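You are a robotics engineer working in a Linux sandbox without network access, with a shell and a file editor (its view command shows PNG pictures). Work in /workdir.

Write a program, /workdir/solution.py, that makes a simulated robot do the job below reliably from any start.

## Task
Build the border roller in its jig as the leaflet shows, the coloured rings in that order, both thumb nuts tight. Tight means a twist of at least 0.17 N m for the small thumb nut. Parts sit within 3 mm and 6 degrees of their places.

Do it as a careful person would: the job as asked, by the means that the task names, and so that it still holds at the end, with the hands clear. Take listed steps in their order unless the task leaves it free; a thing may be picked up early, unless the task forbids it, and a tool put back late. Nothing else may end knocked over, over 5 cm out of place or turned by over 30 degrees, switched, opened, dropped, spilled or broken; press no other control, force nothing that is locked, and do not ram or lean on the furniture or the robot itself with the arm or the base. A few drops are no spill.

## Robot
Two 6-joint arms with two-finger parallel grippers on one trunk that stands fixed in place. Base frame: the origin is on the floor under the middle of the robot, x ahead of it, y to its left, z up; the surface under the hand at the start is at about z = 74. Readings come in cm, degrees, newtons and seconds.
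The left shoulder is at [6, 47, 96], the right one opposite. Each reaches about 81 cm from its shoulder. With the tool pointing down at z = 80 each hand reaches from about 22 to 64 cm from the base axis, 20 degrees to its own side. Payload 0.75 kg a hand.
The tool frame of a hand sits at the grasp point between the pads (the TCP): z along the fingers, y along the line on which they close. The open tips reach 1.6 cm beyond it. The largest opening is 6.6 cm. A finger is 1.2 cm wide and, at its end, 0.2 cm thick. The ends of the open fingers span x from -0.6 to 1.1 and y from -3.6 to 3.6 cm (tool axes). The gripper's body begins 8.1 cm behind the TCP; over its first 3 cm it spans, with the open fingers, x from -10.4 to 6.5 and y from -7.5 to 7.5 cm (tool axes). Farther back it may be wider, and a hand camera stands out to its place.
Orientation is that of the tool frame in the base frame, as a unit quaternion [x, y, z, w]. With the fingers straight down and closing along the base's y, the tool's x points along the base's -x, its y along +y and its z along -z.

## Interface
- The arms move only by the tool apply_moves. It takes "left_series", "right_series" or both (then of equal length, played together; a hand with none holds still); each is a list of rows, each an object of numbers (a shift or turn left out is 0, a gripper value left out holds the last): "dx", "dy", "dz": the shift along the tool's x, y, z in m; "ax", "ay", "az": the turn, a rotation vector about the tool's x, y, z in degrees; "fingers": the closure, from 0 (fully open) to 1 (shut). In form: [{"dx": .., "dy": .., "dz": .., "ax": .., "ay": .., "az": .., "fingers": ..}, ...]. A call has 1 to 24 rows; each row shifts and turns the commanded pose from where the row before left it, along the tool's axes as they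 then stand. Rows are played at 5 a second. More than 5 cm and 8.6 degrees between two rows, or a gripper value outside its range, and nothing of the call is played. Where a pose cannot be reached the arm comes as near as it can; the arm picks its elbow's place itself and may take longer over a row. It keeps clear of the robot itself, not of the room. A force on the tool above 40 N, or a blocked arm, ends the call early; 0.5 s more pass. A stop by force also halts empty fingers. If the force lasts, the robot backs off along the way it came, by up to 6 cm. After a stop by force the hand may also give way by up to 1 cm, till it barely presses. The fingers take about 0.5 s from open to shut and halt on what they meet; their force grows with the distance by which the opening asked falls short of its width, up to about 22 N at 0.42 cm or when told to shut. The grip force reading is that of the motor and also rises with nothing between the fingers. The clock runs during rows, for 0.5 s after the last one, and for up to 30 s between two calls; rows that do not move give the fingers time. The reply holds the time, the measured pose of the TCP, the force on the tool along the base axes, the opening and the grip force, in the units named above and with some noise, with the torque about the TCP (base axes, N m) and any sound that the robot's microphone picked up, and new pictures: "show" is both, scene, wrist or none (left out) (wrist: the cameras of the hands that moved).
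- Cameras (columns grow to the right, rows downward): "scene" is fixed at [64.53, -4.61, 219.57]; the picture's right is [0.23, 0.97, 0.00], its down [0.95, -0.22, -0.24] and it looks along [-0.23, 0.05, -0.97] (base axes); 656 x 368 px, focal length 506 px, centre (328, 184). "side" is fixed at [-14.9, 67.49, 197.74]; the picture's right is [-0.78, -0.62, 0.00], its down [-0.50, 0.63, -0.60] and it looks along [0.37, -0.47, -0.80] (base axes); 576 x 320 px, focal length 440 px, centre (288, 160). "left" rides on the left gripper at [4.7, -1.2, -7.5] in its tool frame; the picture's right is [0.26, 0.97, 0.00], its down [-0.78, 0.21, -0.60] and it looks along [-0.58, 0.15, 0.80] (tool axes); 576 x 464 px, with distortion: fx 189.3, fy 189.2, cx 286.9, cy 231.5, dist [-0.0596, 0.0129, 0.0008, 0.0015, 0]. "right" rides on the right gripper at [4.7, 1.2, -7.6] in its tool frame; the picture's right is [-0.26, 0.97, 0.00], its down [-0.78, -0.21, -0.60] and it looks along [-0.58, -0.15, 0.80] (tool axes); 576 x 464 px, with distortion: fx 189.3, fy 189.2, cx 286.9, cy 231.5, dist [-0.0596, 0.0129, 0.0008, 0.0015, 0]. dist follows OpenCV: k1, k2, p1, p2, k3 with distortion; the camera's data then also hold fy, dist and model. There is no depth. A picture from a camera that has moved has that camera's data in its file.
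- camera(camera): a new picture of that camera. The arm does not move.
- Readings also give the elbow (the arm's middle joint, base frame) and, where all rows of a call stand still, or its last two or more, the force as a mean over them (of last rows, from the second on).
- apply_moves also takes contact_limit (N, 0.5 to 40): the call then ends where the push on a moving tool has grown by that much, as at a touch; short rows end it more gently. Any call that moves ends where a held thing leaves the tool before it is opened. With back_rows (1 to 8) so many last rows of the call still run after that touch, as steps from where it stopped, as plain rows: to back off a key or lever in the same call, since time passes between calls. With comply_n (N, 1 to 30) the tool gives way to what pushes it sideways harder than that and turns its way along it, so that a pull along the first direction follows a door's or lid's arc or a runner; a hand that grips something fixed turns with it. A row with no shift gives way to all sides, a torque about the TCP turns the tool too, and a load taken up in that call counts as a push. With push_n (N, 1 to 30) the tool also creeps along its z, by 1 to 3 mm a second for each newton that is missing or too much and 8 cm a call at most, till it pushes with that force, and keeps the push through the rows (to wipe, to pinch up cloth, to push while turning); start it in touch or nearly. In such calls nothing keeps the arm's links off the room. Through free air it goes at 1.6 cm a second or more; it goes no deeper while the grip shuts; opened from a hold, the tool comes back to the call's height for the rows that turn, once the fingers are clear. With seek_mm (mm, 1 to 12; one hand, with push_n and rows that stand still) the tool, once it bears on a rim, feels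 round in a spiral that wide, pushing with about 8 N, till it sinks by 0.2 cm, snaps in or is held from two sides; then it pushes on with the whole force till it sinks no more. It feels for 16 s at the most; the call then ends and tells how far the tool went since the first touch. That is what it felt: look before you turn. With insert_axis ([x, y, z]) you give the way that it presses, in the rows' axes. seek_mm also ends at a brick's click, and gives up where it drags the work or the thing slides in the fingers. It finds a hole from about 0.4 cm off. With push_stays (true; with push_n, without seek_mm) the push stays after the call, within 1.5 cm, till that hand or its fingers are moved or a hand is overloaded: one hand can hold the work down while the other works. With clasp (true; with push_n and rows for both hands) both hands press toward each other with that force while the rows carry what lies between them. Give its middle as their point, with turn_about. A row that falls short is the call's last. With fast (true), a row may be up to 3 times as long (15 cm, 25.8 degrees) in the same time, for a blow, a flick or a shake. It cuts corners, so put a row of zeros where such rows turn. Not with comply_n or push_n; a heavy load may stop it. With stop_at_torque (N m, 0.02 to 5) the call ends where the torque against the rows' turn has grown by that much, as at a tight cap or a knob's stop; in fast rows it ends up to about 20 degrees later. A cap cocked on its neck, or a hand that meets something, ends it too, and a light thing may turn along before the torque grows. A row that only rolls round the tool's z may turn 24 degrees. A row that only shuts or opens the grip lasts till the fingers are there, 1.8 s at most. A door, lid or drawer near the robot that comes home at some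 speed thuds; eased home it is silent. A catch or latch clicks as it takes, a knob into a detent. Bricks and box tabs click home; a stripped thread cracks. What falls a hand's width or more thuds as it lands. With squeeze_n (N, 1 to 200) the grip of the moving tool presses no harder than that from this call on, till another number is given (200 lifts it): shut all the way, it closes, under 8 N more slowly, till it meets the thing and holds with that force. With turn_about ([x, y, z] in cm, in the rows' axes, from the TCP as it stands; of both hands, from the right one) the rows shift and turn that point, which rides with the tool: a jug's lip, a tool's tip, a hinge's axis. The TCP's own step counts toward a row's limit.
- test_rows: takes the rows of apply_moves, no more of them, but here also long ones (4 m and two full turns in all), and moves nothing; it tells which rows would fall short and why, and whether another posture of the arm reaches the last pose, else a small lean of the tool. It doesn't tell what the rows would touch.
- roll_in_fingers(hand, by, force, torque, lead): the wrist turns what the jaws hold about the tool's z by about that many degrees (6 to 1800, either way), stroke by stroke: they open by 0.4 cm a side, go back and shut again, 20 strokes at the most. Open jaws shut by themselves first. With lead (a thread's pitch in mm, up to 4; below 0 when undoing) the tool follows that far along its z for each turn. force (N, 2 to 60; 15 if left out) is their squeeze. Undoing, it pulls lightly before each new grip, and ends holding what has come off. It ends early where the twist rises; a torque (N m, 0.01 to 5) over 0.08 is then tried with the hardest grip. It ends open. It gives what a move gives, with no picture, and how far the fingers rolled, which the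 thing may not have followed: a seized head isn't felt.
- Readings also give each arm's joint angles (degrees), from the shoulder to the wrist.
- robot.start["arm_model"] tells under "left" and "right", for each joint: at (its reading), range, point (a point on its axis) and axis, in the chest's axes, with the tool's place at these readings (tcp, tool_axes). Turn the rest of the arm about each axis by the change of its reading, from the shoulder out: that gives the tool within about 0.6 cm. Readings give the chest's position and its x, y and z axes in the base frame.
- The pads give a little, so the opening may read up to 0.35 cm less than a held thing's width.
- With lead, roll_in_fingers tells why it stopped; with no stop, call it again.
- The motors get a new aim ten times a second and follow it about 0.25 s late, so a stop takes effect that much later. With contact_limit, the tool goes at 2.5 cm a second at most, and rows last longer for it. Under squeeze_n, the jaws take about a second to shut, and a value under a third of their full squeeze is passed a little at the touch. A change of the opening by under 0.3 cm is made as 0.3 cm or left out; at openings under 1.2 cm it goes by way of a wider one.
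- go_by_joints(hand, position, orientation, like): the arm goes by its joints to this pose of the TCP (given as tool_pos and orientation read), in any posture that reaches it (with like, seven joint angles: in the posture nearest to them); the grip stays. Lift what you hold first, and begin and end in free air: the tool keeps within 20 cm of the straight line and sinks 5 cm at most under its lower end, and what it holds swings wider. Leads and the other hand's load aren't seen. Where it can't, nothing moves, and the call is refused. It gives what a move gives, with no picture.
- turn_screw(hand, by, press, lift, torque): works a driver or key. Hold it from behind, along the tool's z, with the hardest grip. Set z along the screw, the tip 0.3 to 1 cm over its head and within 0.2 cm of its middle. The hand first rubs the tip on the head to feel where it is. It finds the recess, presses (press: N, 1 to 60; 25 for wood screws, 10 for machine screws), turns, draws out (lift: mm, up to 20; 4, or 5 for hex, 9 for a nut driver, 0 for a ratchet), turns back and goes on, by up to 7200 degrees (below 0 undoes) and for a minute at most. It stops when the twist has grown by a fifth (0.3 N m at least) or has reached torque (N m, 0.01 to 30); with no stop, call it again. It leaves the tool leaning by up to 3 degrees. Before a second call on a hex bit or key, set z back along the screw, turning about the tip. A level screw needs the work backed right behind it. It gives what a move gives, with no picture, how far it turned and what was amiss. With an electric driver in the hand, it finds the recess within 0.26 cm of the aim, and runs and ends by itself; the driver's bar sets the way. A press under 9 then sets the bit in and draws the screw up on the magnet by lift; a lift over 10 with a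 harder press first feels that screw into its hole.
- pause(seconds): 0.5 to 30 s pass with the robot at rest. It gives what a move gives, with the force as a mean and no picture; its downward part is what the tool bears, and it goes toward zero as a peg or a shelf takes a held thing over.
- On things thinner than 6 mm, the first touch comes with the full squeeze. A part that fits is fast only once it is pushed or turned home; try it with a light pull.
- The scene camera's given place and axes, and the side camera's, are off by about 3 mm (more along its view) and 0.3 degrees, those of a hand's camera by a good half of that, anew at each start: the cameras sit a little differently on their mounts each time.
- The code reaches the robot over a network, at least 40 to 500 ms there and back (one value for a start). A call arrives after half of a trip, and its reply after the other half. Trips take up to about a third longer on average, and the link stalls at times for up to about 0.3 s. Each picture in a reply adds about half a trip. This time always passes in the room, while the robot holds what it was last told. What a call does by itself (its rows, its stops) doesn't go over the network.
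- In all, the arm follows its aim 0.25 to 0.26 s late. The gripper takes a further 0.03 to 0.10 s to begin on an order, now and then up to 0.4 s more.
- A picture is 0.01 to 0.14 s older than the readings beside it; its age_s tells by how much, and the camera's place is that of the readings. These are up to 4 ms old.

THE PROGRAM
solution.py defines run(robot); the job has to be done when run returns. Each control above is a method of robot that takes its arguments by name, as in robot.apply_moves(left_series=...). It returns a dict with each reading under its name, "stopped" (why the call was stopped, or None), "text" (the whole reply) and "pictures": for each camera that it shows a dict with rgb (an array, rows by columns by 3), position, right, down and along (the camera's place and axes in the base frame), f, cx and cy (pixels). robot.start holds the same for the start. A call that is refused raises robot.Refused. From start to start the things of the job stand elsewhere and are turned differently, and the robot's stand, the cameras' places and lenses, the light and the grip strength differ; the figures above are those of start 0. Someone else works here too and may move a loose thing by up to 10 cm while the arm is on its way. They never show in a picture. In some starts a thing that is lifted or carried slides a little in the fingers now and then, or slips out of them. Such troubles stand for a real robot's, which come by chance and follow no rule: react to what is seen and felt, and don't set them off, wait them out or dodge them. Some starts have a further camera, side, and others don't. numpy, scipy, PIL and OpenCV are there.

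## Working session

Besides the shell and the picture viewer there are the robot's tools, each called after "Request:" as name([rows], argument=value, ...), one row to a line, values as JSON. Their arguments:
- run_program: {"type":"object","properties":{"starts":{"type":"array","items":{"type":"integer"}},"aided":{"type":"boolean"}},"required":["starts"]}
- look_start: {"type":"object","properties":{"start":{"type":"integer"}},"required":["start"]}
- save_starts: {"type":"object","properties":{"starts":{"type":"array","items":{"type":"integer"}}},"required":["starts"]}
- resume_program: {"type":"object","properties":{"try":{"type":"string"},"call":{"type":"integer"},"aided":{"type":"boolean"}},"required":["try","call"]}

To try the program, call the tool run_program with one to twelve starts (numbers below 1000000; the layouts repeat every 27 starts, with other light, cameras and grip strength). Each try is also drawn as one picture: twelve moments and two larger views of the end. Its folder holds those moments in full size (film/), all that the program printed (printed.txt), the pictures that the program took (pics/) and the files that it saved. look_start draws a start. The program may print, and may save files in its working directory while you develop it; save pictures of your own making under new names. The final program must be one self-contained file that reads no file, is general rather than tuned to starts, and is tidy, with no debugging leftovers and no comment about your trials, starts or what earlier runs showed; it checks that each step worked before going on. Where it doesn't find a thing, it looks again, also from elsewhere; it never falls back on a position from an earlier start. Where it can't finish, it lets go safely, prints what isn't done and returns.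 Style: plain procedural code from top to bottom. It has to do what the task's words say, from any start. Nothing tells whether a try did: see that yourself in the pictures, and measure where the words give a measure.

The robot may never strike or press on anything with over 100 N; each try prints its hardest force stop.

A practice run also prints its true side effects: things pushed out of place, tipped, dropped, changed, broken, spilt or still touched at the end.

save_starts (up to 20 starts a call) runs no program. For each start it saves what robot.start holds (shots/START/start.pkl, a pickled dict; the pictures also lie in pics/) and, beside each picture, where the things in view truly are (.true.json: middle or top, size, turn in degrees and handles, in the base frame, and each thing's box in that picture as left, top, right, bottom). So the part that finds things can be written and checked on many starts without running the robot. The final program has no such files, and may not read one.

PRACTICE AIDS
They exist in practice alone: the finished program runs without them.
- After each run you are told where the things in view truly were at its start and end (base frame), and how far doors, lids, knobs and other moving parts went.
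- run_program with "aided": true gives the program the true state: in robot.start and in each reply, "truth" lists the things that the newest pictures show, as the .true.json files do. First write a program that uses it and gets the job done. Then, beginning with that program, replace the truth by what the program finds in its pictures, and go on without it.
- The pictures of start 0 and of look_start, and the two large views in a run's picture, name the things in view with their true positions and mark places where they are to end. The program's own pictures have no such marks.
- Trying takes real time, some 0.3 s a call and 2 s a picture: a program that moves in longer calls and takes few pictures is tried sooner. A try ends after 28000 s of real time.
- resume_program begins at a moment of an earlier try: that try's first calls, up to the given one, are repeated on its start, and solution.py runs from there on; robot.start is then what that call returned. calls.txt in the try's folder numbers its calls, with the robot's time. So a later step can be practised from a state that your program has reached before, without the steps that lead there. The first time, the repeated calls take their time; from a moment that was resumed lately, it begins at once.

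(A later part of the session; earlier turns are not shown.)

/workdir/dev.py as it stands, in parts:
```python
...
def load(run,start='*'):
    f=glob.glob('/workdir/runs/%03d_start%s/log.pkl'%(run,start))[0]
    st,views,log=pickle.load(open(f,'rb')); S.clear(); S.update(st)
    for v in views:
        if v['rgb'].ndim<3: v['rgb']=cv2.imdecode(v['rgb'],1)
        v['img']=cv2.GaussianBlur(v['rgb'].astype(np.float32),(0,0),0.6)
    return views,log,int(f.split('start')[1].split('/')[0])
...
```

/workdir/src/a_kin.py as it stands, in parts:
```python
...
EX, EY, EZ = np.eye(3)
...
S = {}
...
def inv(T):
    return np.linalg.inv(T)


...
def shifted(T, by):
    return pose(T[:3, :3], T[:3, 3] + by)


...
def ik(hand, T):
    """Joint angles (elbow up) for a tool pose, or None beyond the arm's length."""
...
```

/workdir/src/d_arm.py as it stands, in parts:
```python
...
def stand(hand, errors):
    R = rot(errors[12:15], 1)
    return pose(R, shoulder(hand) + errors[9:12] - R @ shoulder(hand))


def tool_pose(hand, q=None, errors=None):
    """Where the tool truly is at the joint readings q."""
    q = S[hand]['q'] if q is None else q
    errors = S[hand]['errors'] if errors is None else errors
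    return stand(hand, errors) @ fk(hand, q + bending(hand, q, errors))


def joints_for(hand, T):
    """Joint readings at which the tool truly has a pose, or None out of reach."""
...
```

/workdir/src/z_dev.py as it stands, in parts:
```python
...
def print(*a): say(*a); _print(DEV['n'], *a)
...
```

Request:
run_program(starts=[9,10,3,1,15,20,22,13])

```text
start 9: the program ran to its end; ended at 1825 s after 850 calls; force stops 0; side effects: none; picture: runs/030_start9/film.png
truly, at the start (base frame, cm): white bush middle [28.0, -7.9, 74.4], turned 70.0 degrees; square core middle [54.3, 15.0, 79.1], turned 94.0 degrees; black bar ring middle [47.6, 36.9, 75.3], turned -132.0 degrees; red dot ring middle [42.9, -3.7, 75.4], turned -60.0 degrees; yellow diamond ring middle [29.7, 22.9, 75.3], turned 107.0 degrees; green leaf ring middle [35.8, -28.8, 75.7], turned 78.0 degrees; yellow diamond ring middle [59.3, 30.9, 75.4], turned 86.0 degrees; red dot ring middle [44.7, 21.8, 75.4], turned 72.0 degrees; black bar ring middle [41.1, -20.3, 75.3], turned -155.0 degrees; end disc middle [48.2, -25.2, 75.3], turned -89.0 degrees; white bush middle [36.5, 6.0, 75.3], turned -90.0 degrees; blue side plate middle [55.5, -21.5, 76.0], turned -90.0 degrees; small thumb nut middle [53.2, -13.1, 75.6], turned -29.0 degrees; small thumb nut middle [58.0, -0.9, 75.6], turned -5.0 degrees; blue roller frame middle [49.5, 0.4, 81.4], turned -90.0 degrees; roller work board middle [46.0, 4.0, 76.0], turned -90.0 degrees
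truly, at the end (base frame, cm): white bush middle [49.5, 8.5, 75.9], turned 57.0 degrees; square core middle [49.4, 8.5, 80.5], turned 147.0 degrees; black bar ring middle [49.4, 8.5, 77.1], turned 59.0 degrees; red dot ring middle [49.4, 8.5, 78.0], turned -121.0 degrees; yellow diamond ring middle [49.5, 8.5, 81.6], turned -123.0 degrees; green leaf ring middle [49.4, 8.5, 80.3], turned 57.0 degrees; yellow diamond ring middle [49.4, 8.5, 79.0], turned 59.0 degrees; red dot ring middle [49.4, 8.5, 82.6], turned -33.0 degrees; black bar ring middle [49.4, 8.5, 83.5], turned -123.0 degrees; end disc middle [49.4, 8.5, 84.3], turned -123.0 degrees; white bush middle [49.4, 8.5, 85.2], turned -129.0 degrees; blue side plate middle [49.3, 6.1, 86.0], turned -92.0 degrees; small thumb nut middle [49.3, 3.8, 87.0], turned -56.0 degrees; small thumb nut middle [49.5, 8.5, 87.0], turned -56.0 degrees
423 Setback: a pose is beyond the reach of the right arm
814 Setback: the left arm was stopped: stopped in row 16 (left hand): the held thing left the tool; the commanded pose is now the measured one
850 The roller is built and both nuts are tight.
real 3021 s

start 10: the program ran to its end; ended at 1631 s after 721 calls; force stops 0; side effects: none; picture: runs/030_start10/film.png
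truly, at the start (base frame, cm): white bush middle [30.8, 7.0, 75.3], turned 23.0 degrees; square core middle [52.5, 16.3, 79.1], turned 140.0 degrees; black bar ring middle [45.3, 38.5, 75.3], turned 79.0 degrees; red dot ring middle [33.9, -0.7, 75.4], turned -137.0 degrees; yellow diamond ring middle [30.1, 27.4, 75.4], turned -19.0 degrees; green leaf ring middle [43.2, -32.9, 75.7], turned 50.0 degrees; yellow diamond ring middle [63.2, 24.5, 75.1], turned 87.0 degrees; red dot ring middle [44.9, 15.1, 75.4], turned -168.0 degrees; black bar ring middle [59.5, -3.7, 75.3], turned -112.0 degrees; end disc middle [33.2, -33.9, 75.3], turned -138.0 degrees; white bush middle [49.8, -19.8, 75.3], turned -37.0 degrees; blue side plate middle [55.5, -21.5, 76.0], turned -90.0 degrees; small thumb nut middle [56.4, 4.1, 75.6], turned -108.0 degrees; small thumb nut middle [38.8, -8.4, 75.6], turned -118.0 degrees; blue roller frame middle [49.5, 0.4, 81.4], turned -90.0 degrees; roller work board middle [46.0, 4.0, 76.0], turned -90.0 degrees
truly, at the end (base frame, cm): white bush middle [49.9, 8.1, 75.9], turned 73.0 degrees; square core middle [49.8, 8.1, 80.5], turned -141.0 degrees; black bar ring middle [49.8, 8.1, 77.1], turned 127.0 degrees; red dot ring middle [49.8, 8.1, 78.0], turned -141.0 degrees; yellow diamond ring middle [49.8, 8.2, 79.0], turned 40.0 degrees; green leaf ring middle [49.8, 8.2, 80.3], turned 39.0 degrees; yellow diamond ring middle [49.8, 8.2, 81.6], turned 39.0 degrees; red dot ring middle [49.8, 8.2, 82.6], turned -141.0 degrees; black bar ring middle [49.8, 8.1, 83.5], turned -141.0 degrees; end disc middle [49.8, 8.2, 84.3], turned -51.0 degrees; white bush middle [49.8, 8.2, 85.2], turned 52.0 degrees; blue side plate middle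 [49.8, 5.8, 86.0], turned -93.0 degrees; small thumb nut middle [49.9, 8.1, 87.0], turned -138.0 degrees; small thumb nut middle [49.6, 3.4, 87.0], turned -115.0 degrees
721 The roller is built and both nuts are tight.
real 2570 s

start 3: the program ran to its end; ended at 1125 s after 358 calls; force stops 0; side effects: none; picture: runs/030_start3/film.png
truly, at the start (base frame, cm): white bush middle [33.5, -16.4, 74.4], turned -54.0 degrees; square core middle [59.5, 12.5, 79.1], turned -90.0 degrees; black bar ring middle [53.2, 33.5, 75.3], turned -165.0 degrees; red dot ring middle [64.5, -17.2, 75.4], turned -126.0 degrees; yellow diamond ring middle [37.7, 24.0, 75.4], turned -4.0 degrees; green leaf ring middle [37.9, -32.4, 75.7], turned -87.0 degrees; yellow diamond ring middle [59.4, 20.7, 75.4], turned 139.0 degrees; red dot ring middle [48.2, 11.2, 75.4], turned -3.0 degrees; black bar ring middle [38.4, -7.7, 75.3], turned -145.0 degrees; end disc middle [47.7, -35.1, 75.3], turned -56.0 degrees; white bush middle [62.4, 3.0, 75.3], turned 69.0 degrees; blue side plate middle [60.5, -26.5, 76.0], turned -90.0 degrees; small thumb nut middle [47.9, -19.3, 75.6], turned 59.0 degrees; small thumb nut middle [53.6, -20.5, 75.6], turned 127.0 degrees; blue roller frame middle [54.5, -4.6, 81.4], turned -90.0 degrees; roller work board middle [51.0, -1.0, 76.0], turned -90.0 degrees
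truly, at the end (base frame, cm): white bush middle [54.6, 3.3, 75.9], turned 7.0 degrees; square core middle [54.6, 3.3, 80.5], turned -128.0 degrees; black bar ring middle [53.2, 33.5, 75.3], turned -165.0 degrees; red dot ring middle [64.5, -17.2, 75.4], turned -126.0 degrees; yellow diamond ring middle [37.7, 24.0, 75.4], turned -4.0 degrees; green leaf ring middle [37.9, -32.4, 75.7], turned -87.0 degrees; yellow diamond ring middle [59.4, 20.7, 75.4], turned 139.0 degrees; red dot ring middle [48.2, 11.2, 75.4], turned -3.0 degrees; black bar ring middle [38.4, -7.7, 75.3], turned -145.0 degrees; end disc middle [47.7, -35.1, 75.3], turned -56.0 degrees; white bush middle [62.4, 3.0, 75.3], turned 69.0 degrees; blue side plate middle [60.5, -26.5, 76.0], turned -90.0 degrees; small thumb nut middle [47.9, -19.3, 75.6], turned 59.0 degrees; small thumb nut middle [53.6, -20.5, 75.6], turned 127.0 degrees
116 Setback: a pose is beyond the reach of the left arm
119 Setback: the core is not where it was
185 Setback: no core is to be seen
219 Setback: no core is to be seen
253 Setback: no core is to be seen
287 Setback: no core is to be seen
321 Setback: no core is to be seen
355 Setback: no core is to be seen
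358 Not done: fit the core, fit the black ring, fit the red ring, fit the yellow ring, fit the green ring, fit the yellow ring, fit the red ring, fit the black ring, fit the end disc, fit the bush, fit the side plate, fit the nut, fit the nut, tighten a nut, tighten a nut.
real 1031 s

start 1: the program ran to its end; ended at 1580 s after 740 calls; force stops 0; side effects: none; picture: runs/030_start1/film.png
truly, at the start (base frame, cm): white bush middle [32.6, -9.3, 75.3], turned 51.0 degrees; square core middle [60.7, 11.0, 79.1], turned 47.0 degrees; black bar ring middle [46.0, 32.1, 75.3], turned -117.0 degrees; red dot ring middle [48.5, -25.0, 75.4], turned -32.0 degrees; yellow diamond ring middle [29.7, 20.0, 75.3], turned 112.0 degrees; green leaf ring middle [55.4, -35.4, 75.7], turned -126.0 degrees; yellow diamond ring middle [55.1, 23.1, 75.4], turned 74.0 degrees; red dot ring middle [43.3, 11.0, 75.4], turned -146.0 degrees; black bar ring middle [40.1, -15.5, 75.3], turned 87.0 degrees; end disc middle [39.5, -37.0, 75.3], turned -30.0 degrees; white bush middle [36.9, 0.2, 75.3], turned 25.0 degrees; blue side plate middle [55.5, -26.5, 76.0], turned -90.0 degrees; small thumb nut middle [60.1, -5.0, 75.6], turned -38.0 degrees; small thumb nut middle [63.8, -10.0, 74.7], turned -129.0 degrees; blue roller frame middle [49.5, -4.6, 81.4], turned -90.0 degrees; roller work board middle [46.0, -1.0, 76.0], turned -90.0 degrees
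truly, at the end (base frame, cm): white bush middle [50.9, 4.2, 75.9], turned 56.0 degrees; square core middle [50.9, 4.2, 80.5], turned 32.0 degrees; black bar ring middle [50.8, 4.2, 77.1], turned 122.0 degrees; red dot ring middle [50.8, 4.2, 82.6], turned -58.0 degrees; yellow diamond ring middle [50.9, 4.2, 81.6], turned 122.0 degrees; green leaf ring middle [50.9, 4.2, 80.3], turned -148.0 degrees; yellow diamond ring middle [50.8, 4.2, 79.0], turned 32.0 degrees; red dot ring middle [50.8, 4.2, 78.0], turned 121.0 degrees; black bar ring middle [50.8, 4.2, 83.5], turned 122.0 degrees; end disc middle [50.8, 4.3, 84.3], turned -148.0 degrees; white bush middle [50.9, 4.2, 85.2], turned -81.0 degrees; blue side plate middle [50.8, 1.9, 86.0], turned -92.0 degrees; small thumb nut middle [50.9, 4.2, 87.0], turned -72.0 degrees; small thumb nut middle [50.7, -0.5, 87.0], turned -116.0 degrees
252 Setback: a pose is beyond the reach of the right arm
316 Setback: a pose is beyond the reach of the right arm
563 Setback: a pose is beyond the reach of the right arm
740 The roller is built and both nuts are tight.
real 2623 s

start 15: the program ran to its end; ended at 1519 s after 702 calls; force stops 0; side effects: none; picture: runs/030_start15/film.png
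truly, at the start (base frame, cm): white bush middle [27.8, 0.7, 75.3], turned 5.0 degrees; square core middle [50.4, 4.2, 79.1], turned 175.0 degrees; black bar ring middle [37.2, 16.6, 75.3], turned 36.0 degrees; red dot ring middle [50.4, -14.2, 75.4], turned -11.0 degrees; yellow diamond ring middle [28.6, 18.0, 75.4], turned -99.0 degrees; green leaf ring middle [32.2, -39.3, 75.7], turned 112.0 degrees; yellow diamond ring middle [49.9, 18.5, 75.4], turned 7.0 degrees; red dot ring middle [37.9, 4.1, 75.4], turned 84.0 degrees; black bar ring middle [33.3, -21.1, 75.3], turned 86.0 degrees; end disc middle [58.2, -37.9, 75.0], turned -167.0 degrees; white bush middle [52.1, -22.3, 75.3], turned 76.0 degrees; blue side plate middle [50.5, -31.5, 76.0], turned -90.0 degrees; small thumb nut middle [58.9, -18.4, 74.7], turned 7.0 degrees; small thumb nut middle [44.1, -25.8, 75.6], turned -143.0 degrees; blue roller frame middle [44.5, -9.6, 81.4], turned -90.0 degrees; roller work board middle [41.0, -6.0, 76.0], turned -90.0 degrees
truly, at the end (base frame, cm): white bush middle [44.8, -1.8, 75.9], turned 55.0 degrees; square core middle [44.8, -1.8, 80.5], turned -148.0 degrees; black bar ring middle [44.8, -1.8, 77.1], turned -58.0 degrees; red dot ring middle [44.8, -1.8, 82.6], turned -58.0 degrees; yellow diamond ring middle [44.8, -1.7, 81.6], turned -148.0 degrees; green leaf ring middle [44.9, -1.8, 80.3], turned -149.0 degrees; yellow diamond ring middle [44.8, -1.8, 79.0], turned -58.0 degrees; red dot ring middle [44.8, -1.8, 78.0], turned 32.0 degrees; black bar ring middle [44.8, -1.8, 83.5], turned -148.0 degrees; end disc middle [44.9, -1.8, 84.3], turned -58.0 degrees; white bush middle [44.8, -1.8, 85.2], turned 9.0 degrees; blue side plate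 middle [44.8, -4.1, 86.0], turned -93.0 degrees; small thumb nut middle [44.7, -6.5, 87.0], turned 19.0 degrees; small thumb nut middle [44.9, -1.8, 87.0], turned -70.0 degrees
702 The roller is built and both nuts are tight.
real 2439 s

start 20: the program ran to its end; ended at 1993 s after 848 calls; force stops 0; side effects: none; picture: runs/030_start20/film.png
truly, at the start (base frame, cm): white bush middle [28.5, 13.5, 74.4], turned -117.0 degrees; square core middle [57.4, 13.0, 79.1], turned 109.0 degrees; black bar ring middle [55.0, 28.1, 75.3], turned 92.0 degrees; red dot ring middle [61.6, -9.5, 75.4], turned 164.0 degrees; yellow diamond ring middle [37.6, 25.4, 75.4], turned -87.0 degrees; green leaf ring middle [34.5, -36.4, 75.7], turned -59.0 degrees; yellow diamond ring middle [62.8, 21.2, 75.2], turned -82.0 degrees; red dot ring middle [44.6, 9.0, 75.4], turned -178.0 degrees; black bar ring middle [59.6, -0.3, 75.3], turned -30.0 degrees; end disc middle [52.3, -37.3, 75.3], turned 134.0 degrees; white bush middle [55.7, -14.5, 75.3], turned -77.0 degrees; blue side plate middle [55.5, -26.5, 76.0], turned -90.0 degrees; small thumb nut middle [44.4, -9.1, 75.6], turned -62.0 degrees; small thumb nut middle [34.9, -23.1, 75.6], turned 59.0 degrees; blue roller frame middle [49.5, -4.6, 81.4], turned -90.0 degrees; roller work board middle [46.0, -1.0, 76.0], turned -90.0 degrees
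truly, at the end (base frame, cm): white bush middle [49.8, 3.2, 75.9], turned -166.0 degrees; square core middle [49.7, 3.2, 80.5], turned 128.0 degrees; black bar ring middle [49.6, 3.2, 83.5], turned 38.0 degrees; red dot ring middle [49.7, 3.2, 82.6], turned 128.0 degrees; yellow diamond ring middle [49.7, 3.2, 79.0], turned 128.0 degrees; green leaf ring middle [49.7, 3.2, 80.3], turned 38.0 degrees; yellow diamond ring middle [49.7, 3.2, 81.6], turned -142.0 degrees; red dot ring middle [49.7, 3.2, 78.0], turned 128.0 degrees; black bar ring middle [49.7, 3.3, 77.1], turned 38.0 degrees; end disc middle [49.7, 3.2, 84.3], turned 128.0 degrees; white bush middle [49.7, 3.2, 85.2], turned -145.0 degrees; blue side plate middle [49.6, 0.8, 86.0], turned -93.0 degrees; small thumb nut middle [49.5, -1.5, 87.0], turned -87.0 degrees; small thumb nut middle [49.7, 3.2, 87.0], turned 99.0 degrees
80 Setback: the black ring is not where it was
100 Setback: the black ring is not where it was
364 Setback: a pose is beyond the reach of the right arm
379 Setback: a pose is beyond the reach of the right arm
397 Setback: a pose is beyond the reach of the right arm
415 Setback: a pose is beyond the reach of the right arm
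433 Setback: a pose is beyond the reach of the right arm
447 Setback: a pose is beyond the reach of the right arm
465 Setback: a pose is beyond the reach of the right arm
848 The roller is built and both nuts are tight.
real 2858 s

start 22: the program ran to its end; ended at 1842 s after 853 calls; force stops 0; side effects: none; picture: runs/030_start22/film.png
truly, at the start (base frame, cm): white bush middle [48.3, 38.7, 75.3], turned 102.0 degrees; square core middle [64.4, 9.3, 79.1], turned -21.0 degrees; black bar ring middle [55.6, 27.7, 75.3], turned -36.0 degrees; red dot ring middle [61.5, -8.8, 75.4], turned 11.0 degrees; yellow diamond ring middle [40.0, 24.4, 75.4], turned 151.0 degrees; green leaf ring middle [39.0, -33.6, 75.7], turned 46.0 degrees; yellow diamond ring middle [66.5, 25.2, 75.4], turned -90.0 degrees; red dot ring middle [51.8, 14.6, 75.4], turned 77.0 degrees; black bar ring middle [42.2, -10.4, 75.3], turned 84.0 degrees; end disc middle [54.2, -38.2, 75.3], turned 46.0 degrees; white bush middle [40.4, -3.2, 75.3], turned 153.0 degrees; blue side plate middle [60.5, -26.5, 76.0], turned -90.0 degrees; small thumb nut middle [49.5, -16.7, 75.6], turned -49.0 degrees; small thumb nut middle [57.0, -18.8, 75.6], turned -62.0 degrees; blue roller frame middle [54.5, -4.6, 81.4], turned -90.0 degrees; roller work board middle [51.0, -1.0, 76.0], turned -90.0 degrees
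truly, at the end (base frame, cm): white bush middle [55.6, 2.5, 85.2], turned 120.0 degrees; square core middle [55.6, 2.5, 80.5], turned -48.0 degrees; black bar ring middle [55.6, 2.5, 77.1], turned -47.0 degrees; red dot ring middle [55.6, 2.5, 82.6], turned -49.0 degrees; yellow diamond ring middle [55.6, 2.5, 81.6], turned 42.0 degrees; green leaf ring middle [55.6, 2.5, 80.3], turned 42.0 degrees; yellow diamond ring middle [55.6, 2.6, 79.0], turned -139.0 degrees; red dot ring middle [55.6, 2.5, 78.0], turned 43.0 degrees; black bar ring middle [55.5, 2.5, 83.5], turned 42.0 degrees; end disc middle [55.6, 2.6, 84.3], turned 42.0 degrees; white bush middle [55.6, 2.5, 75.9], turned 156.0 degrees; blue side plate middle [55.4, 0.1, 86.0], turned -93.0 degrees; small thumb nut middle [55.6, 2.5, 87.0], turned -151.0 degrees; small thumb nut middle [55.3, -2.2, 87.0], turned -77.0 degrees
811 Setback: a pose is beyond the reach of the left arm
853 The roller is built and both nuts are tight.
real 2903 s

start 13: the program ran to its end; ended at 731 s after 349 calls; force stops 0; side effects: none; picture: runs/030_start13/film.png
truly, at the start (base frame, cm): white bush middle [28.0, -11.7, 74.4], turned 18.0 degrees; square core middle [54.5, 12.5, 79.1], turned -90.0 degrees; black bar ring middle [46.3, 36.4, 75.3], turned -154.0 degrees; red dot ring middle [45.0, -20.0, 75.4], turned -77.0 degrees; yellow diamond ring middle [34.4, 24.9, 75.4], turned 160.0 degrees; green leaf ring middle [50.0, -36.2, 75.7], turned 89.0 degrees; yellow diamond ring middle [57.5, 21.5, 75.4], turned 151.0 degrees; red dot ring middle [44.5, 12.5, 75.4], turned -25.0 degrees; black bar ring middle [35.4, -20.9, 75.3], turned 78.0 degrees; end disc middle [49.1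, -28.2, 75.3], turned 72.0 degrees; white bush middle [36.5, -2.0, 75.3], turned -33.0 degrees; blue side plate middle [55.5, -26.5, 76.0], turned -90.0 degrees; small thumb nut middle [64.4, -19.8, 74.7], turned -113.0 degrees; small thumb nut middle [40.9, -8.4, 75.6], turned -115.0 degrees; blue roller frame middle [49.5, -4.6, 81.4], turned -90.0 degrees; roller work board middle [46.0, -1.0, 76.0], turned -90.0 degrees
truly, at the end (base frame, cm): white bush middle [49.5, 3.3, 75.9], turned -8.0 degrees; square core middle [49.4, 3.3, 80.5], turned -137.0 degrees; black bar ring middle [49.4, 3.3, 77.1], turned 43.0 degrees; red dot ring middle [49.4, 3.2, 82.6], turned 43.0 degrees; yellow diamond ring middle [49.4, 3.3, 81.6], turned 43.0 degrees; green leaf ring middle [49.4, 3.2, 80.3], turned -137.0 degrees; yellow diamond ring middle [49.4, 3.3, 79.0], turned 133.0 degrees; red dot ring middle [49.4, 3.3, 78.0], turned -137.0 degrees; black bar ring middle [49.4, 3.3, 83.5], turned -47.0 degrees; end disc middle [49.4, 3.3, 84.3], turned 43.0 degrees; white bush middle [36.5, -2.0, 75.3], turned -33.0 degrees; blue side plate middle [55.5, -26.5, 76.0], turned -90.0 degrees; small thumb nut middle [64.4, -19.8, 74.7], turned -113.0 degrees; small thumb nut middle [40.9, -8.4, 75.6], turned -115.0 degrees
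91 Setback: the bush is out of reach
91 Setback: the bush is out of reach
91 Setback: the bush is out of reach
91 Setback: the bush is out of reach
243 Setback: a pose is beyond the reach of the right arm
299 Setback: a pose is beyond the reach of the right arm
318 Setback: a pose is beyond the reach of the right arm
346 Setback: the bush is out of reach
346 Setback: the bush is out of reach
346 Setback: the bush is out of reach
346 Setback: the bush is out of reach
346 Setback: the bush is out of reach
346 Setback: the bush is out of reach
346 Setback: the bush is out of reach
346 Setback: the bush is out of reach
349 Not done: fit the bush, fit the side plate, fit the nut, fit the nut, tighten a nut, tighten a nut.
real 1080 s
```

```bash
cd /workdir; echo == 3; grep -v -E "held|work" runs/030_start3/dev.txt | cut -c1-130 | sed -n 9,36p; echo == 13; grep -E "plan bush|move bush|list" runs/030_start13/dev.txt | head -5; echo == 20; grep -v -E "held|work|again" runs/030_start20/dev.txt | awk '$1>=340 && $1<=400' | cut -c1-130
```

```text
== 3
  37  106  put down right [44.6  0.6 74.9]
  37  106  plan bush 0.99 left [44.66  0.73 75.  ]
  40  119      again 0.76 [ 0.03  0.14  0.   -0.06  0.01 -0.  ]
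  42  121      again 0.65 [ 0.03 -0.01 -0.   -0.06 -0.03 -0.  ]
  49  129  took 2.08 33.30 [ 0.04  0.09  0.05 -0.12 -0.4  -0.03]
  54  138    peck 13.10 OK f-0.12 l-0.08 z-0.64 t-0.2,1.1 y0.0 hd 3
  61  146    peck 10.80 OK f-0.28 l0.07 z-0.69 t0.2,0.8 y-0.1 hd 3
  64  154      axle 0.56 [0.01 0.04 0.09]
  64  154 CP fit the core real 206
  64  154  plan core 0.86 left [59.13 12.11 74.8 ]
  65  158      again 0.58 [ 0.11 -0.13  0.16 -0.17  0.39 -0.3 ]
  67  161      again 0.63 [ 0.04  0.02 -0.09  0.04 -0.53 -0.08]
  72  167  took 1.91 32.90 [-0.02  0.07  0.13 -0.43 -1.97 -0.34]
  80  180    peck 13.10 no f0.09 l0.04 z0.67 t0.0,-0.4 y0.2 hd 4
  88  189    peck 13.10 no f0.06 l0.08 z0.11 t-0.1,-0.1 y0.2 hd 4
  97  198    peck 13.10 OK f0.04 l-0.09 z-1.09 t-0.1,0.2 y-0.0 hd 4
 105  206    peck 10.80 no f-0.13 l0.03 z-0.31 t-0.0,0.6 y0.1 hd 4
 114  216    peck 10.80 OK f-0.09 l0.06 z-0.67 t-0.6,0.4 y0.1 hd 4
 116  221 Setback: a pose is beyond the reach of the left arm
 116  221 CP fit the core real 301
 116  221  plan core 0.89 left [54.2   2.64 76.42]
 117  226      axle 0.37 [ 0.08  0.17 -0.2 ]
 117  226      again 0.37 [ 0.07  0.17 -0.2   0.35 -1.11 -1.67]
 119  229      axle 0.22 [0.   0.01 0.  ]
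 119  229 Setback: the core is not where it was
 119  229 CP fit the core real 308
 120  233  list 1 False 13
 121  238  list 2 False 13
== 13
  20   54  list 14 True 14
  20   54  plan bush 0.88 left [ 27.38 -12.1   74.01]
  91  181  move bush 0.00 None [35.92 -2.52 74.69]
  91  181  move bush 0.00 None [35.92 -2.52 74.69]
  91  181  move bush 0.00 None [35.92 -2.52 74.69]
== 20
 348  817    hook 9.88 OK f0.04 l-0.05 z-1.14 t-0.2,-0.2 y0.1 hd -55
 351  822      axle 0.49 [-0.06  0.   -0.02]
 351  822 CP fit the end disc real 1019
 351  822  plan end disc 0.83 right [ 52.81 -36.88  74.95]
 362  845  took 4.27 25.80 [ 0.02 -0.01 -0.01 -0.01  0.17 -0.04]
 364  852 Setback: a pose is beyond the reach of the right arm
 364  852 CP fit the end disc real 1043
 371  868  put down right [38.19  1.33 74.9 ]
 371  868  plan end disc 0.92 right [38.35  1.5  75.  ]
 378  880  took 4.27 26.00 [ 0.07 -0.    0.02  0.05 -0.06 -0.14]
 379  886 Setback: a pose is beyond the reach of the right arm
 379  886 CP fit the end disc real 1077
 386  903  put down right [38.19  1.33 74.9 ]
 386  903  plan end disc 0.92 right [38.32  1.35 75.02]
 396  917  took 4.27 25.80 [ 0.04  0.   -0.02  0.   -0.17 -0.1 ]
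 397  923 Setback: a pose is beyond the reach of the right arm
 397  923 CP fit the end disc real 1111
```

```bash
cd /workdir && for s in 9 10 1 15 20 22; do echo "== $s"; grep -E "felt|nut -?0\.[01]|Setback|CP tighten" runs/030_start$s/dev.txt | awk '$1>430' | sed 's/  */ /g' | awk '{ $1="";$2=""; printf "%s;", $0}' | sed 's/CP tighten a nut real [0-9]*/\n T/g; s/felt //g; s/ 0\./ ./g; s/-0\./-./g' | cut -c1-700; echo; done; cat > t38.py <<'EOF'
exec(open('dev.py').read())
V,log,s=load(30,3)
S.clear(); S.update(pickle.load(open('runs/030_start3/cp_116.pkl','rb')))
T=tool_pose('left'); print(T[:3,3],S['left']['q'])
for h in range(0,14,2):
    P=shifted(T,h*EZ); print(h,joints_for('left',P),ik('left',inv(stand('left',S['left']['errors']))@P))
EOF
python t38.py
```

```text
== 9
  [0.04 .05 .04 .09 .12 .09];  nut .12;  [0.08 .06 .08 .08 .12 .13];  nut .10;  [0.06 .12 .07 .1 .1 .14];  nut .11;  [0.11 .09 .1 .18 .17 .14];  nut .06;  [0.33 .24 .16 .22 .34 .49];  nut .07;  [0.35 .29 .19 .1 .26 .5 ];  nut .07;  plan nut .06 right [58.12 -1.19 74.96];  
 T;  [0.07 .11 .08 .08 .12 .11];  nut .18;  nut .09;  [0.33 .25 .12 .27 .28 .46];  nut .07;  Setback: the left arm was stopped: stopped in row 16 (left hand): the held thing left the tool; the commanded pose is now the measured one;  
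 T;  nut .04;  [0.12 .09 .07 .13 .07 .07];  nut .08;  [0.34 .27 .25 .13 .37 .5 ];  nut .07;  [0.31 .29 .24 .14 .31 .31];  nut .08;

== 10
  [0.05 .05 .04 .09 .12 .09];  nut .19;  nut .10;  [0.09 .07 .08 .08 .08 .12];  nut .06;  [0.12 .1 .08 .14 .13 .14];  nut .02;  [0.09 .06 .07 .08 .13 .16];  nut -.01;  [0.29 .24 .08 .17 .35 .42];  nut .01;  [0.32 .33 .16 .17 .31 .46];  nut -.01;  
 T;  [0.1 .06 .1 .06 .07 .13];  nut .13;  [0.09 .1 .11 .07 .16 .14];  nut .10;  [0.09 .1 .08 .13 .13 .12];  nut .07;  [0.09 .1 .08 .06 .12 .19];  nut .04;  [0.19 .16 .19 .37 .45 .36];  nut .03;  [0.26 .19 .15 .3 .5 .42];  nut .04;

== 1
  [0.05 .06 .06 .03 .08 .1 ];  nut .13;  [0.08 .11 .09 .08 .12 .04];  nut .11;  [0.1 .13 .08 .1 .12 .1 ];  nut .07;  [0.11 .08 .11 .12 .16 .18];  nut .03;  [0.38 .32 .22 .23 .44 .51];  nut .02;  [0.41 .35 .25 .16 .35 .48];  nut .03;  Setback: a pose is beyond the reach of the right arm;  plan nut .19 right [61.82 -4.61 74.89];  
 T;  [0.06 .07 .07 .11 .06 .09];  nut .14;  [0.12 .13 .12 .13 .1 .11];  nut .11;  [0.08 .09 .09 .18 .15 .13];  nut .08;  [0.1 .12 .15 .26 .3 .34];  nut .05;  [0.23 .33 .5 .44 .35 .32];  nut .05;

== 15
  [0.04 .02 .02 .07 .08 .09];  nut .10;  [0.06 .14 .13 .14 .09 .14];  nut .07;  [0.05 .07 .12 .07 .13 .12];  nut .03;  [0.05 .09 .18 .16 .21 .3 ];  nut .00;  [0.11 .27 .4 .37 .3 .25];  nut -.00;  
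 T;  [0.07 .05 .05 .08 .06 .09];  nut .14;  [0.08 .09 .07 .12 .08 .11];  nut .12;  [0.07 .07 .08 .07 .12 .13];  nut .08;  [0.04 .09 .2 .27 .33 .42];  nut .05;  [0.27 .34 .31 .23 .11 .16];  nut .05;

== 20
  Setback: a pose is beyond the reach of the right arm;  Setback: a pose is beyond the reach of the right arm;  Setback: a pose is beyond the reach of the right arm;  [0.05 .06 .08 .06 .07 .08];  nut .15;  nut .04;  [0.31 .27 .22 .13 .25 .33];  nut .04;  [0.34 .3 .26 .19 .2 .33];  nut .05;  
 T;  [0.08 .11 .02 .09 .13 .09];  nut .13;  [0.14 .11 .12 .14 .14 .12];  nut .09;  [0.11 .11 .12 .14 .1 .14];  nut .05;  [0.15 .12 .17 .15 .12 .2 ];  nut .02;  [0.27 .19 .26 .41 .44 .34];  nut .00;  [0.26 .23 .17 .37 .44 .3 ];  nut .03;

== 22
  [ .05 .07 .07 .06 -.03 .06];  nut .15;  [0.07 .06 .1 .11 .07 .09];  nut .13;  [0.09 .08 .07 .08 .08 .06];  nut .10;  [0.06 .08 .13 .11 .13 .13];  nut .09;  [0.37 .3 .25 .16 .17 .35];  nut .07;  [0.4 .43 .22 .18 .35 .22];  nut .05;  
 T;  [0.03 .05 .1 .08 .09 .08];  nut .18;  nut .10;  [0.05 .08 .09 .11 .1 .14];  Setback: a pose is beyond the reach of the left arm;  
 T;  nut .03;  [0.09 .06 .06 .07 .06 .05];  nut .08;  [0.07 .05 .06 .16 .08 .12];  nut .06;  [0.08 .17 .24 .35 .4 .4 ];  nut .05;  [0.3 .21 .15 .19 .3 .46];  nut .04;

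[54.21  2.53 82.67] [42.76 58.55 43.2  -4.7  56.5   3.62]
0 [42.76 58.55 43.2  -4.7  56.5   3.62] [42.16 58.29 43.41 -1.85 52.67  4.04]
2 [42.76 57.26 41.86 -4.63 59.13  3.51] [42.16 57.   42.07 -1.79 55.3   3.93]
4 [42.75 56.26 39.95 -4.57 62.04  3.4 ] [42.16 56.   40.16 -1.73 58.2   3.82]
6 [42.75 55.62 37.36 -4.52 65.26  3.28] [42.15 55.36 37.57 -1.67 61.43  3.71]
8 [42.75 55.45 33.88 -4.46 68.92  3.16] [42.15 55.19 34.09 -1.61 65.09  3.59]
10 [42.74 55.99 29.   -4.41 73.25  3.03] [42.15 55.73 29.22 -1.56 69.42  3.45]
12 None [42.14 57.9  21.11 -1.51 75.35  3.28]
```

```bash
cd /workdir && cat > t39.py <<'EOF'
import glob,sys,re,numpy as np
for f in sorted(glob.glob('runs/%s_start*/dev.txt'%sys.argv[1])):
    o=[]; jig=None; last=''
    for l in open(f):
        w=l.split()
        if len(w)<3: continue
        if w[2] in('peck','hook','seek'): o.append(w[2][0]+('+' if w[4]=='OK' else '-') if w[3]!='13.10' or w[4]!='OK' else '')
        if w[2]=='CP': o.append(' '+(w[5] if w[3]=='fit' else 'T')[:3]+':')
        if w[2]=='Setback:': o.append('!')
        if w[2]=='work':
            j=np.array(re.findall(r'jig \[(.*)\]',l)[0].split(),float)
            if jig is None: jig=j
            if np.linalg.norm((j-jig)[:2])>0.3: o.append('(%.1f)'%np.linalg.norm((j-jig)[:2])); jig=j
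    print(f.split('start')[1].split('/')[0],''.join(o))
EOF
python t39.py 030; grep -B4 -A3 "563.*Setback" runs/030_start1/dev.txt | cut -c1-120; grep -B6 -A1 "814.*Setback" runs/030_start9/dev.txt | cut -c1-120
```

```text
1  bus:p+ cor:p+ bla:h-h+ red:h-h+ yel:h-h+ gre:h+ yel:h+ red:h+ bla:! bla:h-h-h+ end:! end:h+ bus:p+ sid: nut:p-p- nut:(0.5)(0.6)(0.6)! nut:p-p-p- T:
10  bus:p-p-p-s+ cor:p-p-p+ bla: bla:h+ red:h+ yel:h+ gre:h+ yel:h+ red:h-h+ bla:h+ end:h+ bus:p-p+ sid: nut: nut: nut: T:
13  bus:p-p+ cor:p-p-p+ bla:! bla:! bla:! bla:! bla:h+ red:h+ yel:h+ gre:h+ yel:h+ red:h+ bla:! bla:h-h+ end:! end:! end:h+ bus:! bus:! bus:! bus:! bus:! bus:! bus:! bus:!
15  bus:p-p-p-s-p+ cor:p+ bla:h+ red:h+ yel:h-h+ gre:h-h-h-h-h-h+ yel:h+ red:h+ bla:h+ end:h+ bus:p+ sid: nut: nut: nut:p- T:
20  bus:p+ cor:p+ bla:! bla:! bla: bla:h+ red:h+ yel:h+ gre:h+ yel:h-h-h-h+ red:h-h+ bla:h+ end:! end:! end:! end:! end:! end:! end:! end:h+ bus:p-p-p+ sid: nut:p- nut: nut: T:
22  bus:p+ cor:p-p+ bla: bla:h+ red:h+ yel:h-h+ gre:h+ yel:h-h-h-h-h+ red:h+ bla:h-h-h-h-h-h+ end:h+ bus:p+ sid:p- nut:p-p-p- nut: nut: T:(0.4)(0.3)(0.4)! T:
3  bus:p+ cor:(1.1)p-(1.1)p-p-p+! cor:! cor:! cor:! cor:! cor:! cor:! cor:!
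9  bus:p-p+ cor:p-p-p-p-s+ bla:h-h+ red:h+ yel:h-h-h-h+ gre:h-h+ yel:h-h-h-h+ red:h+ bla:h-h+ end:! end:h+ bus:p+ sid: nut:p-p- nut: nut:p-p- T:! T:(0.5)
 556 1133    stroke right 95.00 twist 0.41 w 2.28 [-0.21  0.01 -0.24]
 561 1137    felt [0.41 0.35 0.25 0.16 0.35 0.48]
 563 1144      work 0.67 moved [-0.02  0.01  0.    0.24] jig [47.74 -0.6  75.07]
 563 1144      nut 0.03
 563 1144 Setback: a pose is beyond the reach of the right arm
 563 1144 CP fit the nut real 1744
 563 1144  plan nut 0.19 right [61.82 -4.61 74.89]
 563 1144  move nut 0.29 right [61.82 -4.61 74.89]
 802 1725      nut 0.09
 804 1731    stroke left 95.00 twist 0.33 w 2.28 [-0.01 -0.17  0.11]
 809 1736    felt [0.33 0.25 0.12 0.27 0.28 0.46]
 811 1743      work 0.52 moved [ 0.02  0.01  0.   -0.04] jig [46.28  3.92 74.99]
 811 1743      nut 0.07
 813 1749    TEXT ['stopped in row 16 (left hand): the held thing left the tool; the commanded pose is now the measured 
 814 1750 Setback: the left arm was stopped: stopped in row 16 (left hand): the held thing left the tool; the commanded 
 814 1750 CP tighten a nut real 2864
```

```bash
cd /workdir; ls; wc -l src/*; cat build.sh; cat src/x_run.py; cat ed.py
```

```text
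__pycache__
build.sh
dev.py
dims.py
ed.py
ev.py
kin0.py
loc0.pkl
mos.py
off.py
oh.py
ov.py
pics
pl.sh
runs
shots
solution.py
src
src_old1
start0
sv.py
t1.py
t10.py
t11.py
t12.py
t13.py
t14.py
t15.py
t16.py
t17.py
t18.py
t19.py
t2.py
t20.py
t21.py
t22.py
t23.py
t24.py
t25.py
t26.py
t27.py
t28.py
t29.py
t3.py
t30.py
t31.py
t32.py
t33.py
t34.py
t35.py
t36.py
t37.py
t38.py
t39.py
t4.py
t5.py
t6.py
t7.py
t8.py
t9.py
tr.py
v
  127 src/a_kin.py
  162 src/b_edge.py
  256 src/c_see.py
  115 src/d_arm.py
  226 src/e_move.py
  105 src/f_survey.py
  176 src/g_work.py
  274 src/h_handle.py
  138 src/i_stack.py
   85 src/j_nuts.py
   78 src/k_main.py
   44 src/x_exp.py
   14 src/x_hand.py
    2 src/x_run.py
   86 src/x_survey.py
   67 src/z_dev.py
 1955 total
#!/bin/sh
cd /workdir; cat src/[a-k]_*.py src/z_dev.py ${1:-src/x_run.py} > solution.py; python -m py_compile solution.py
def dev_run(robot):
    _run(Spy(robot))
def sub(f,a,b,n=1):
    s=open('/workdir/src/'+f).read(); assert s.count(a)>=1,(f,a); open('/workdir/src/'+f,'w').write(s.replace(a,b) if n==0 else s.replace(a,b,n))
def cut(f,a,b,new):
    s=open('/workdir/src/'+f).read(); i=s.index(a); j=s.index(b,i) if b else len(s); open('/workdir/src/'+f,'w').write(s[:i]+new+s[j:])
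```

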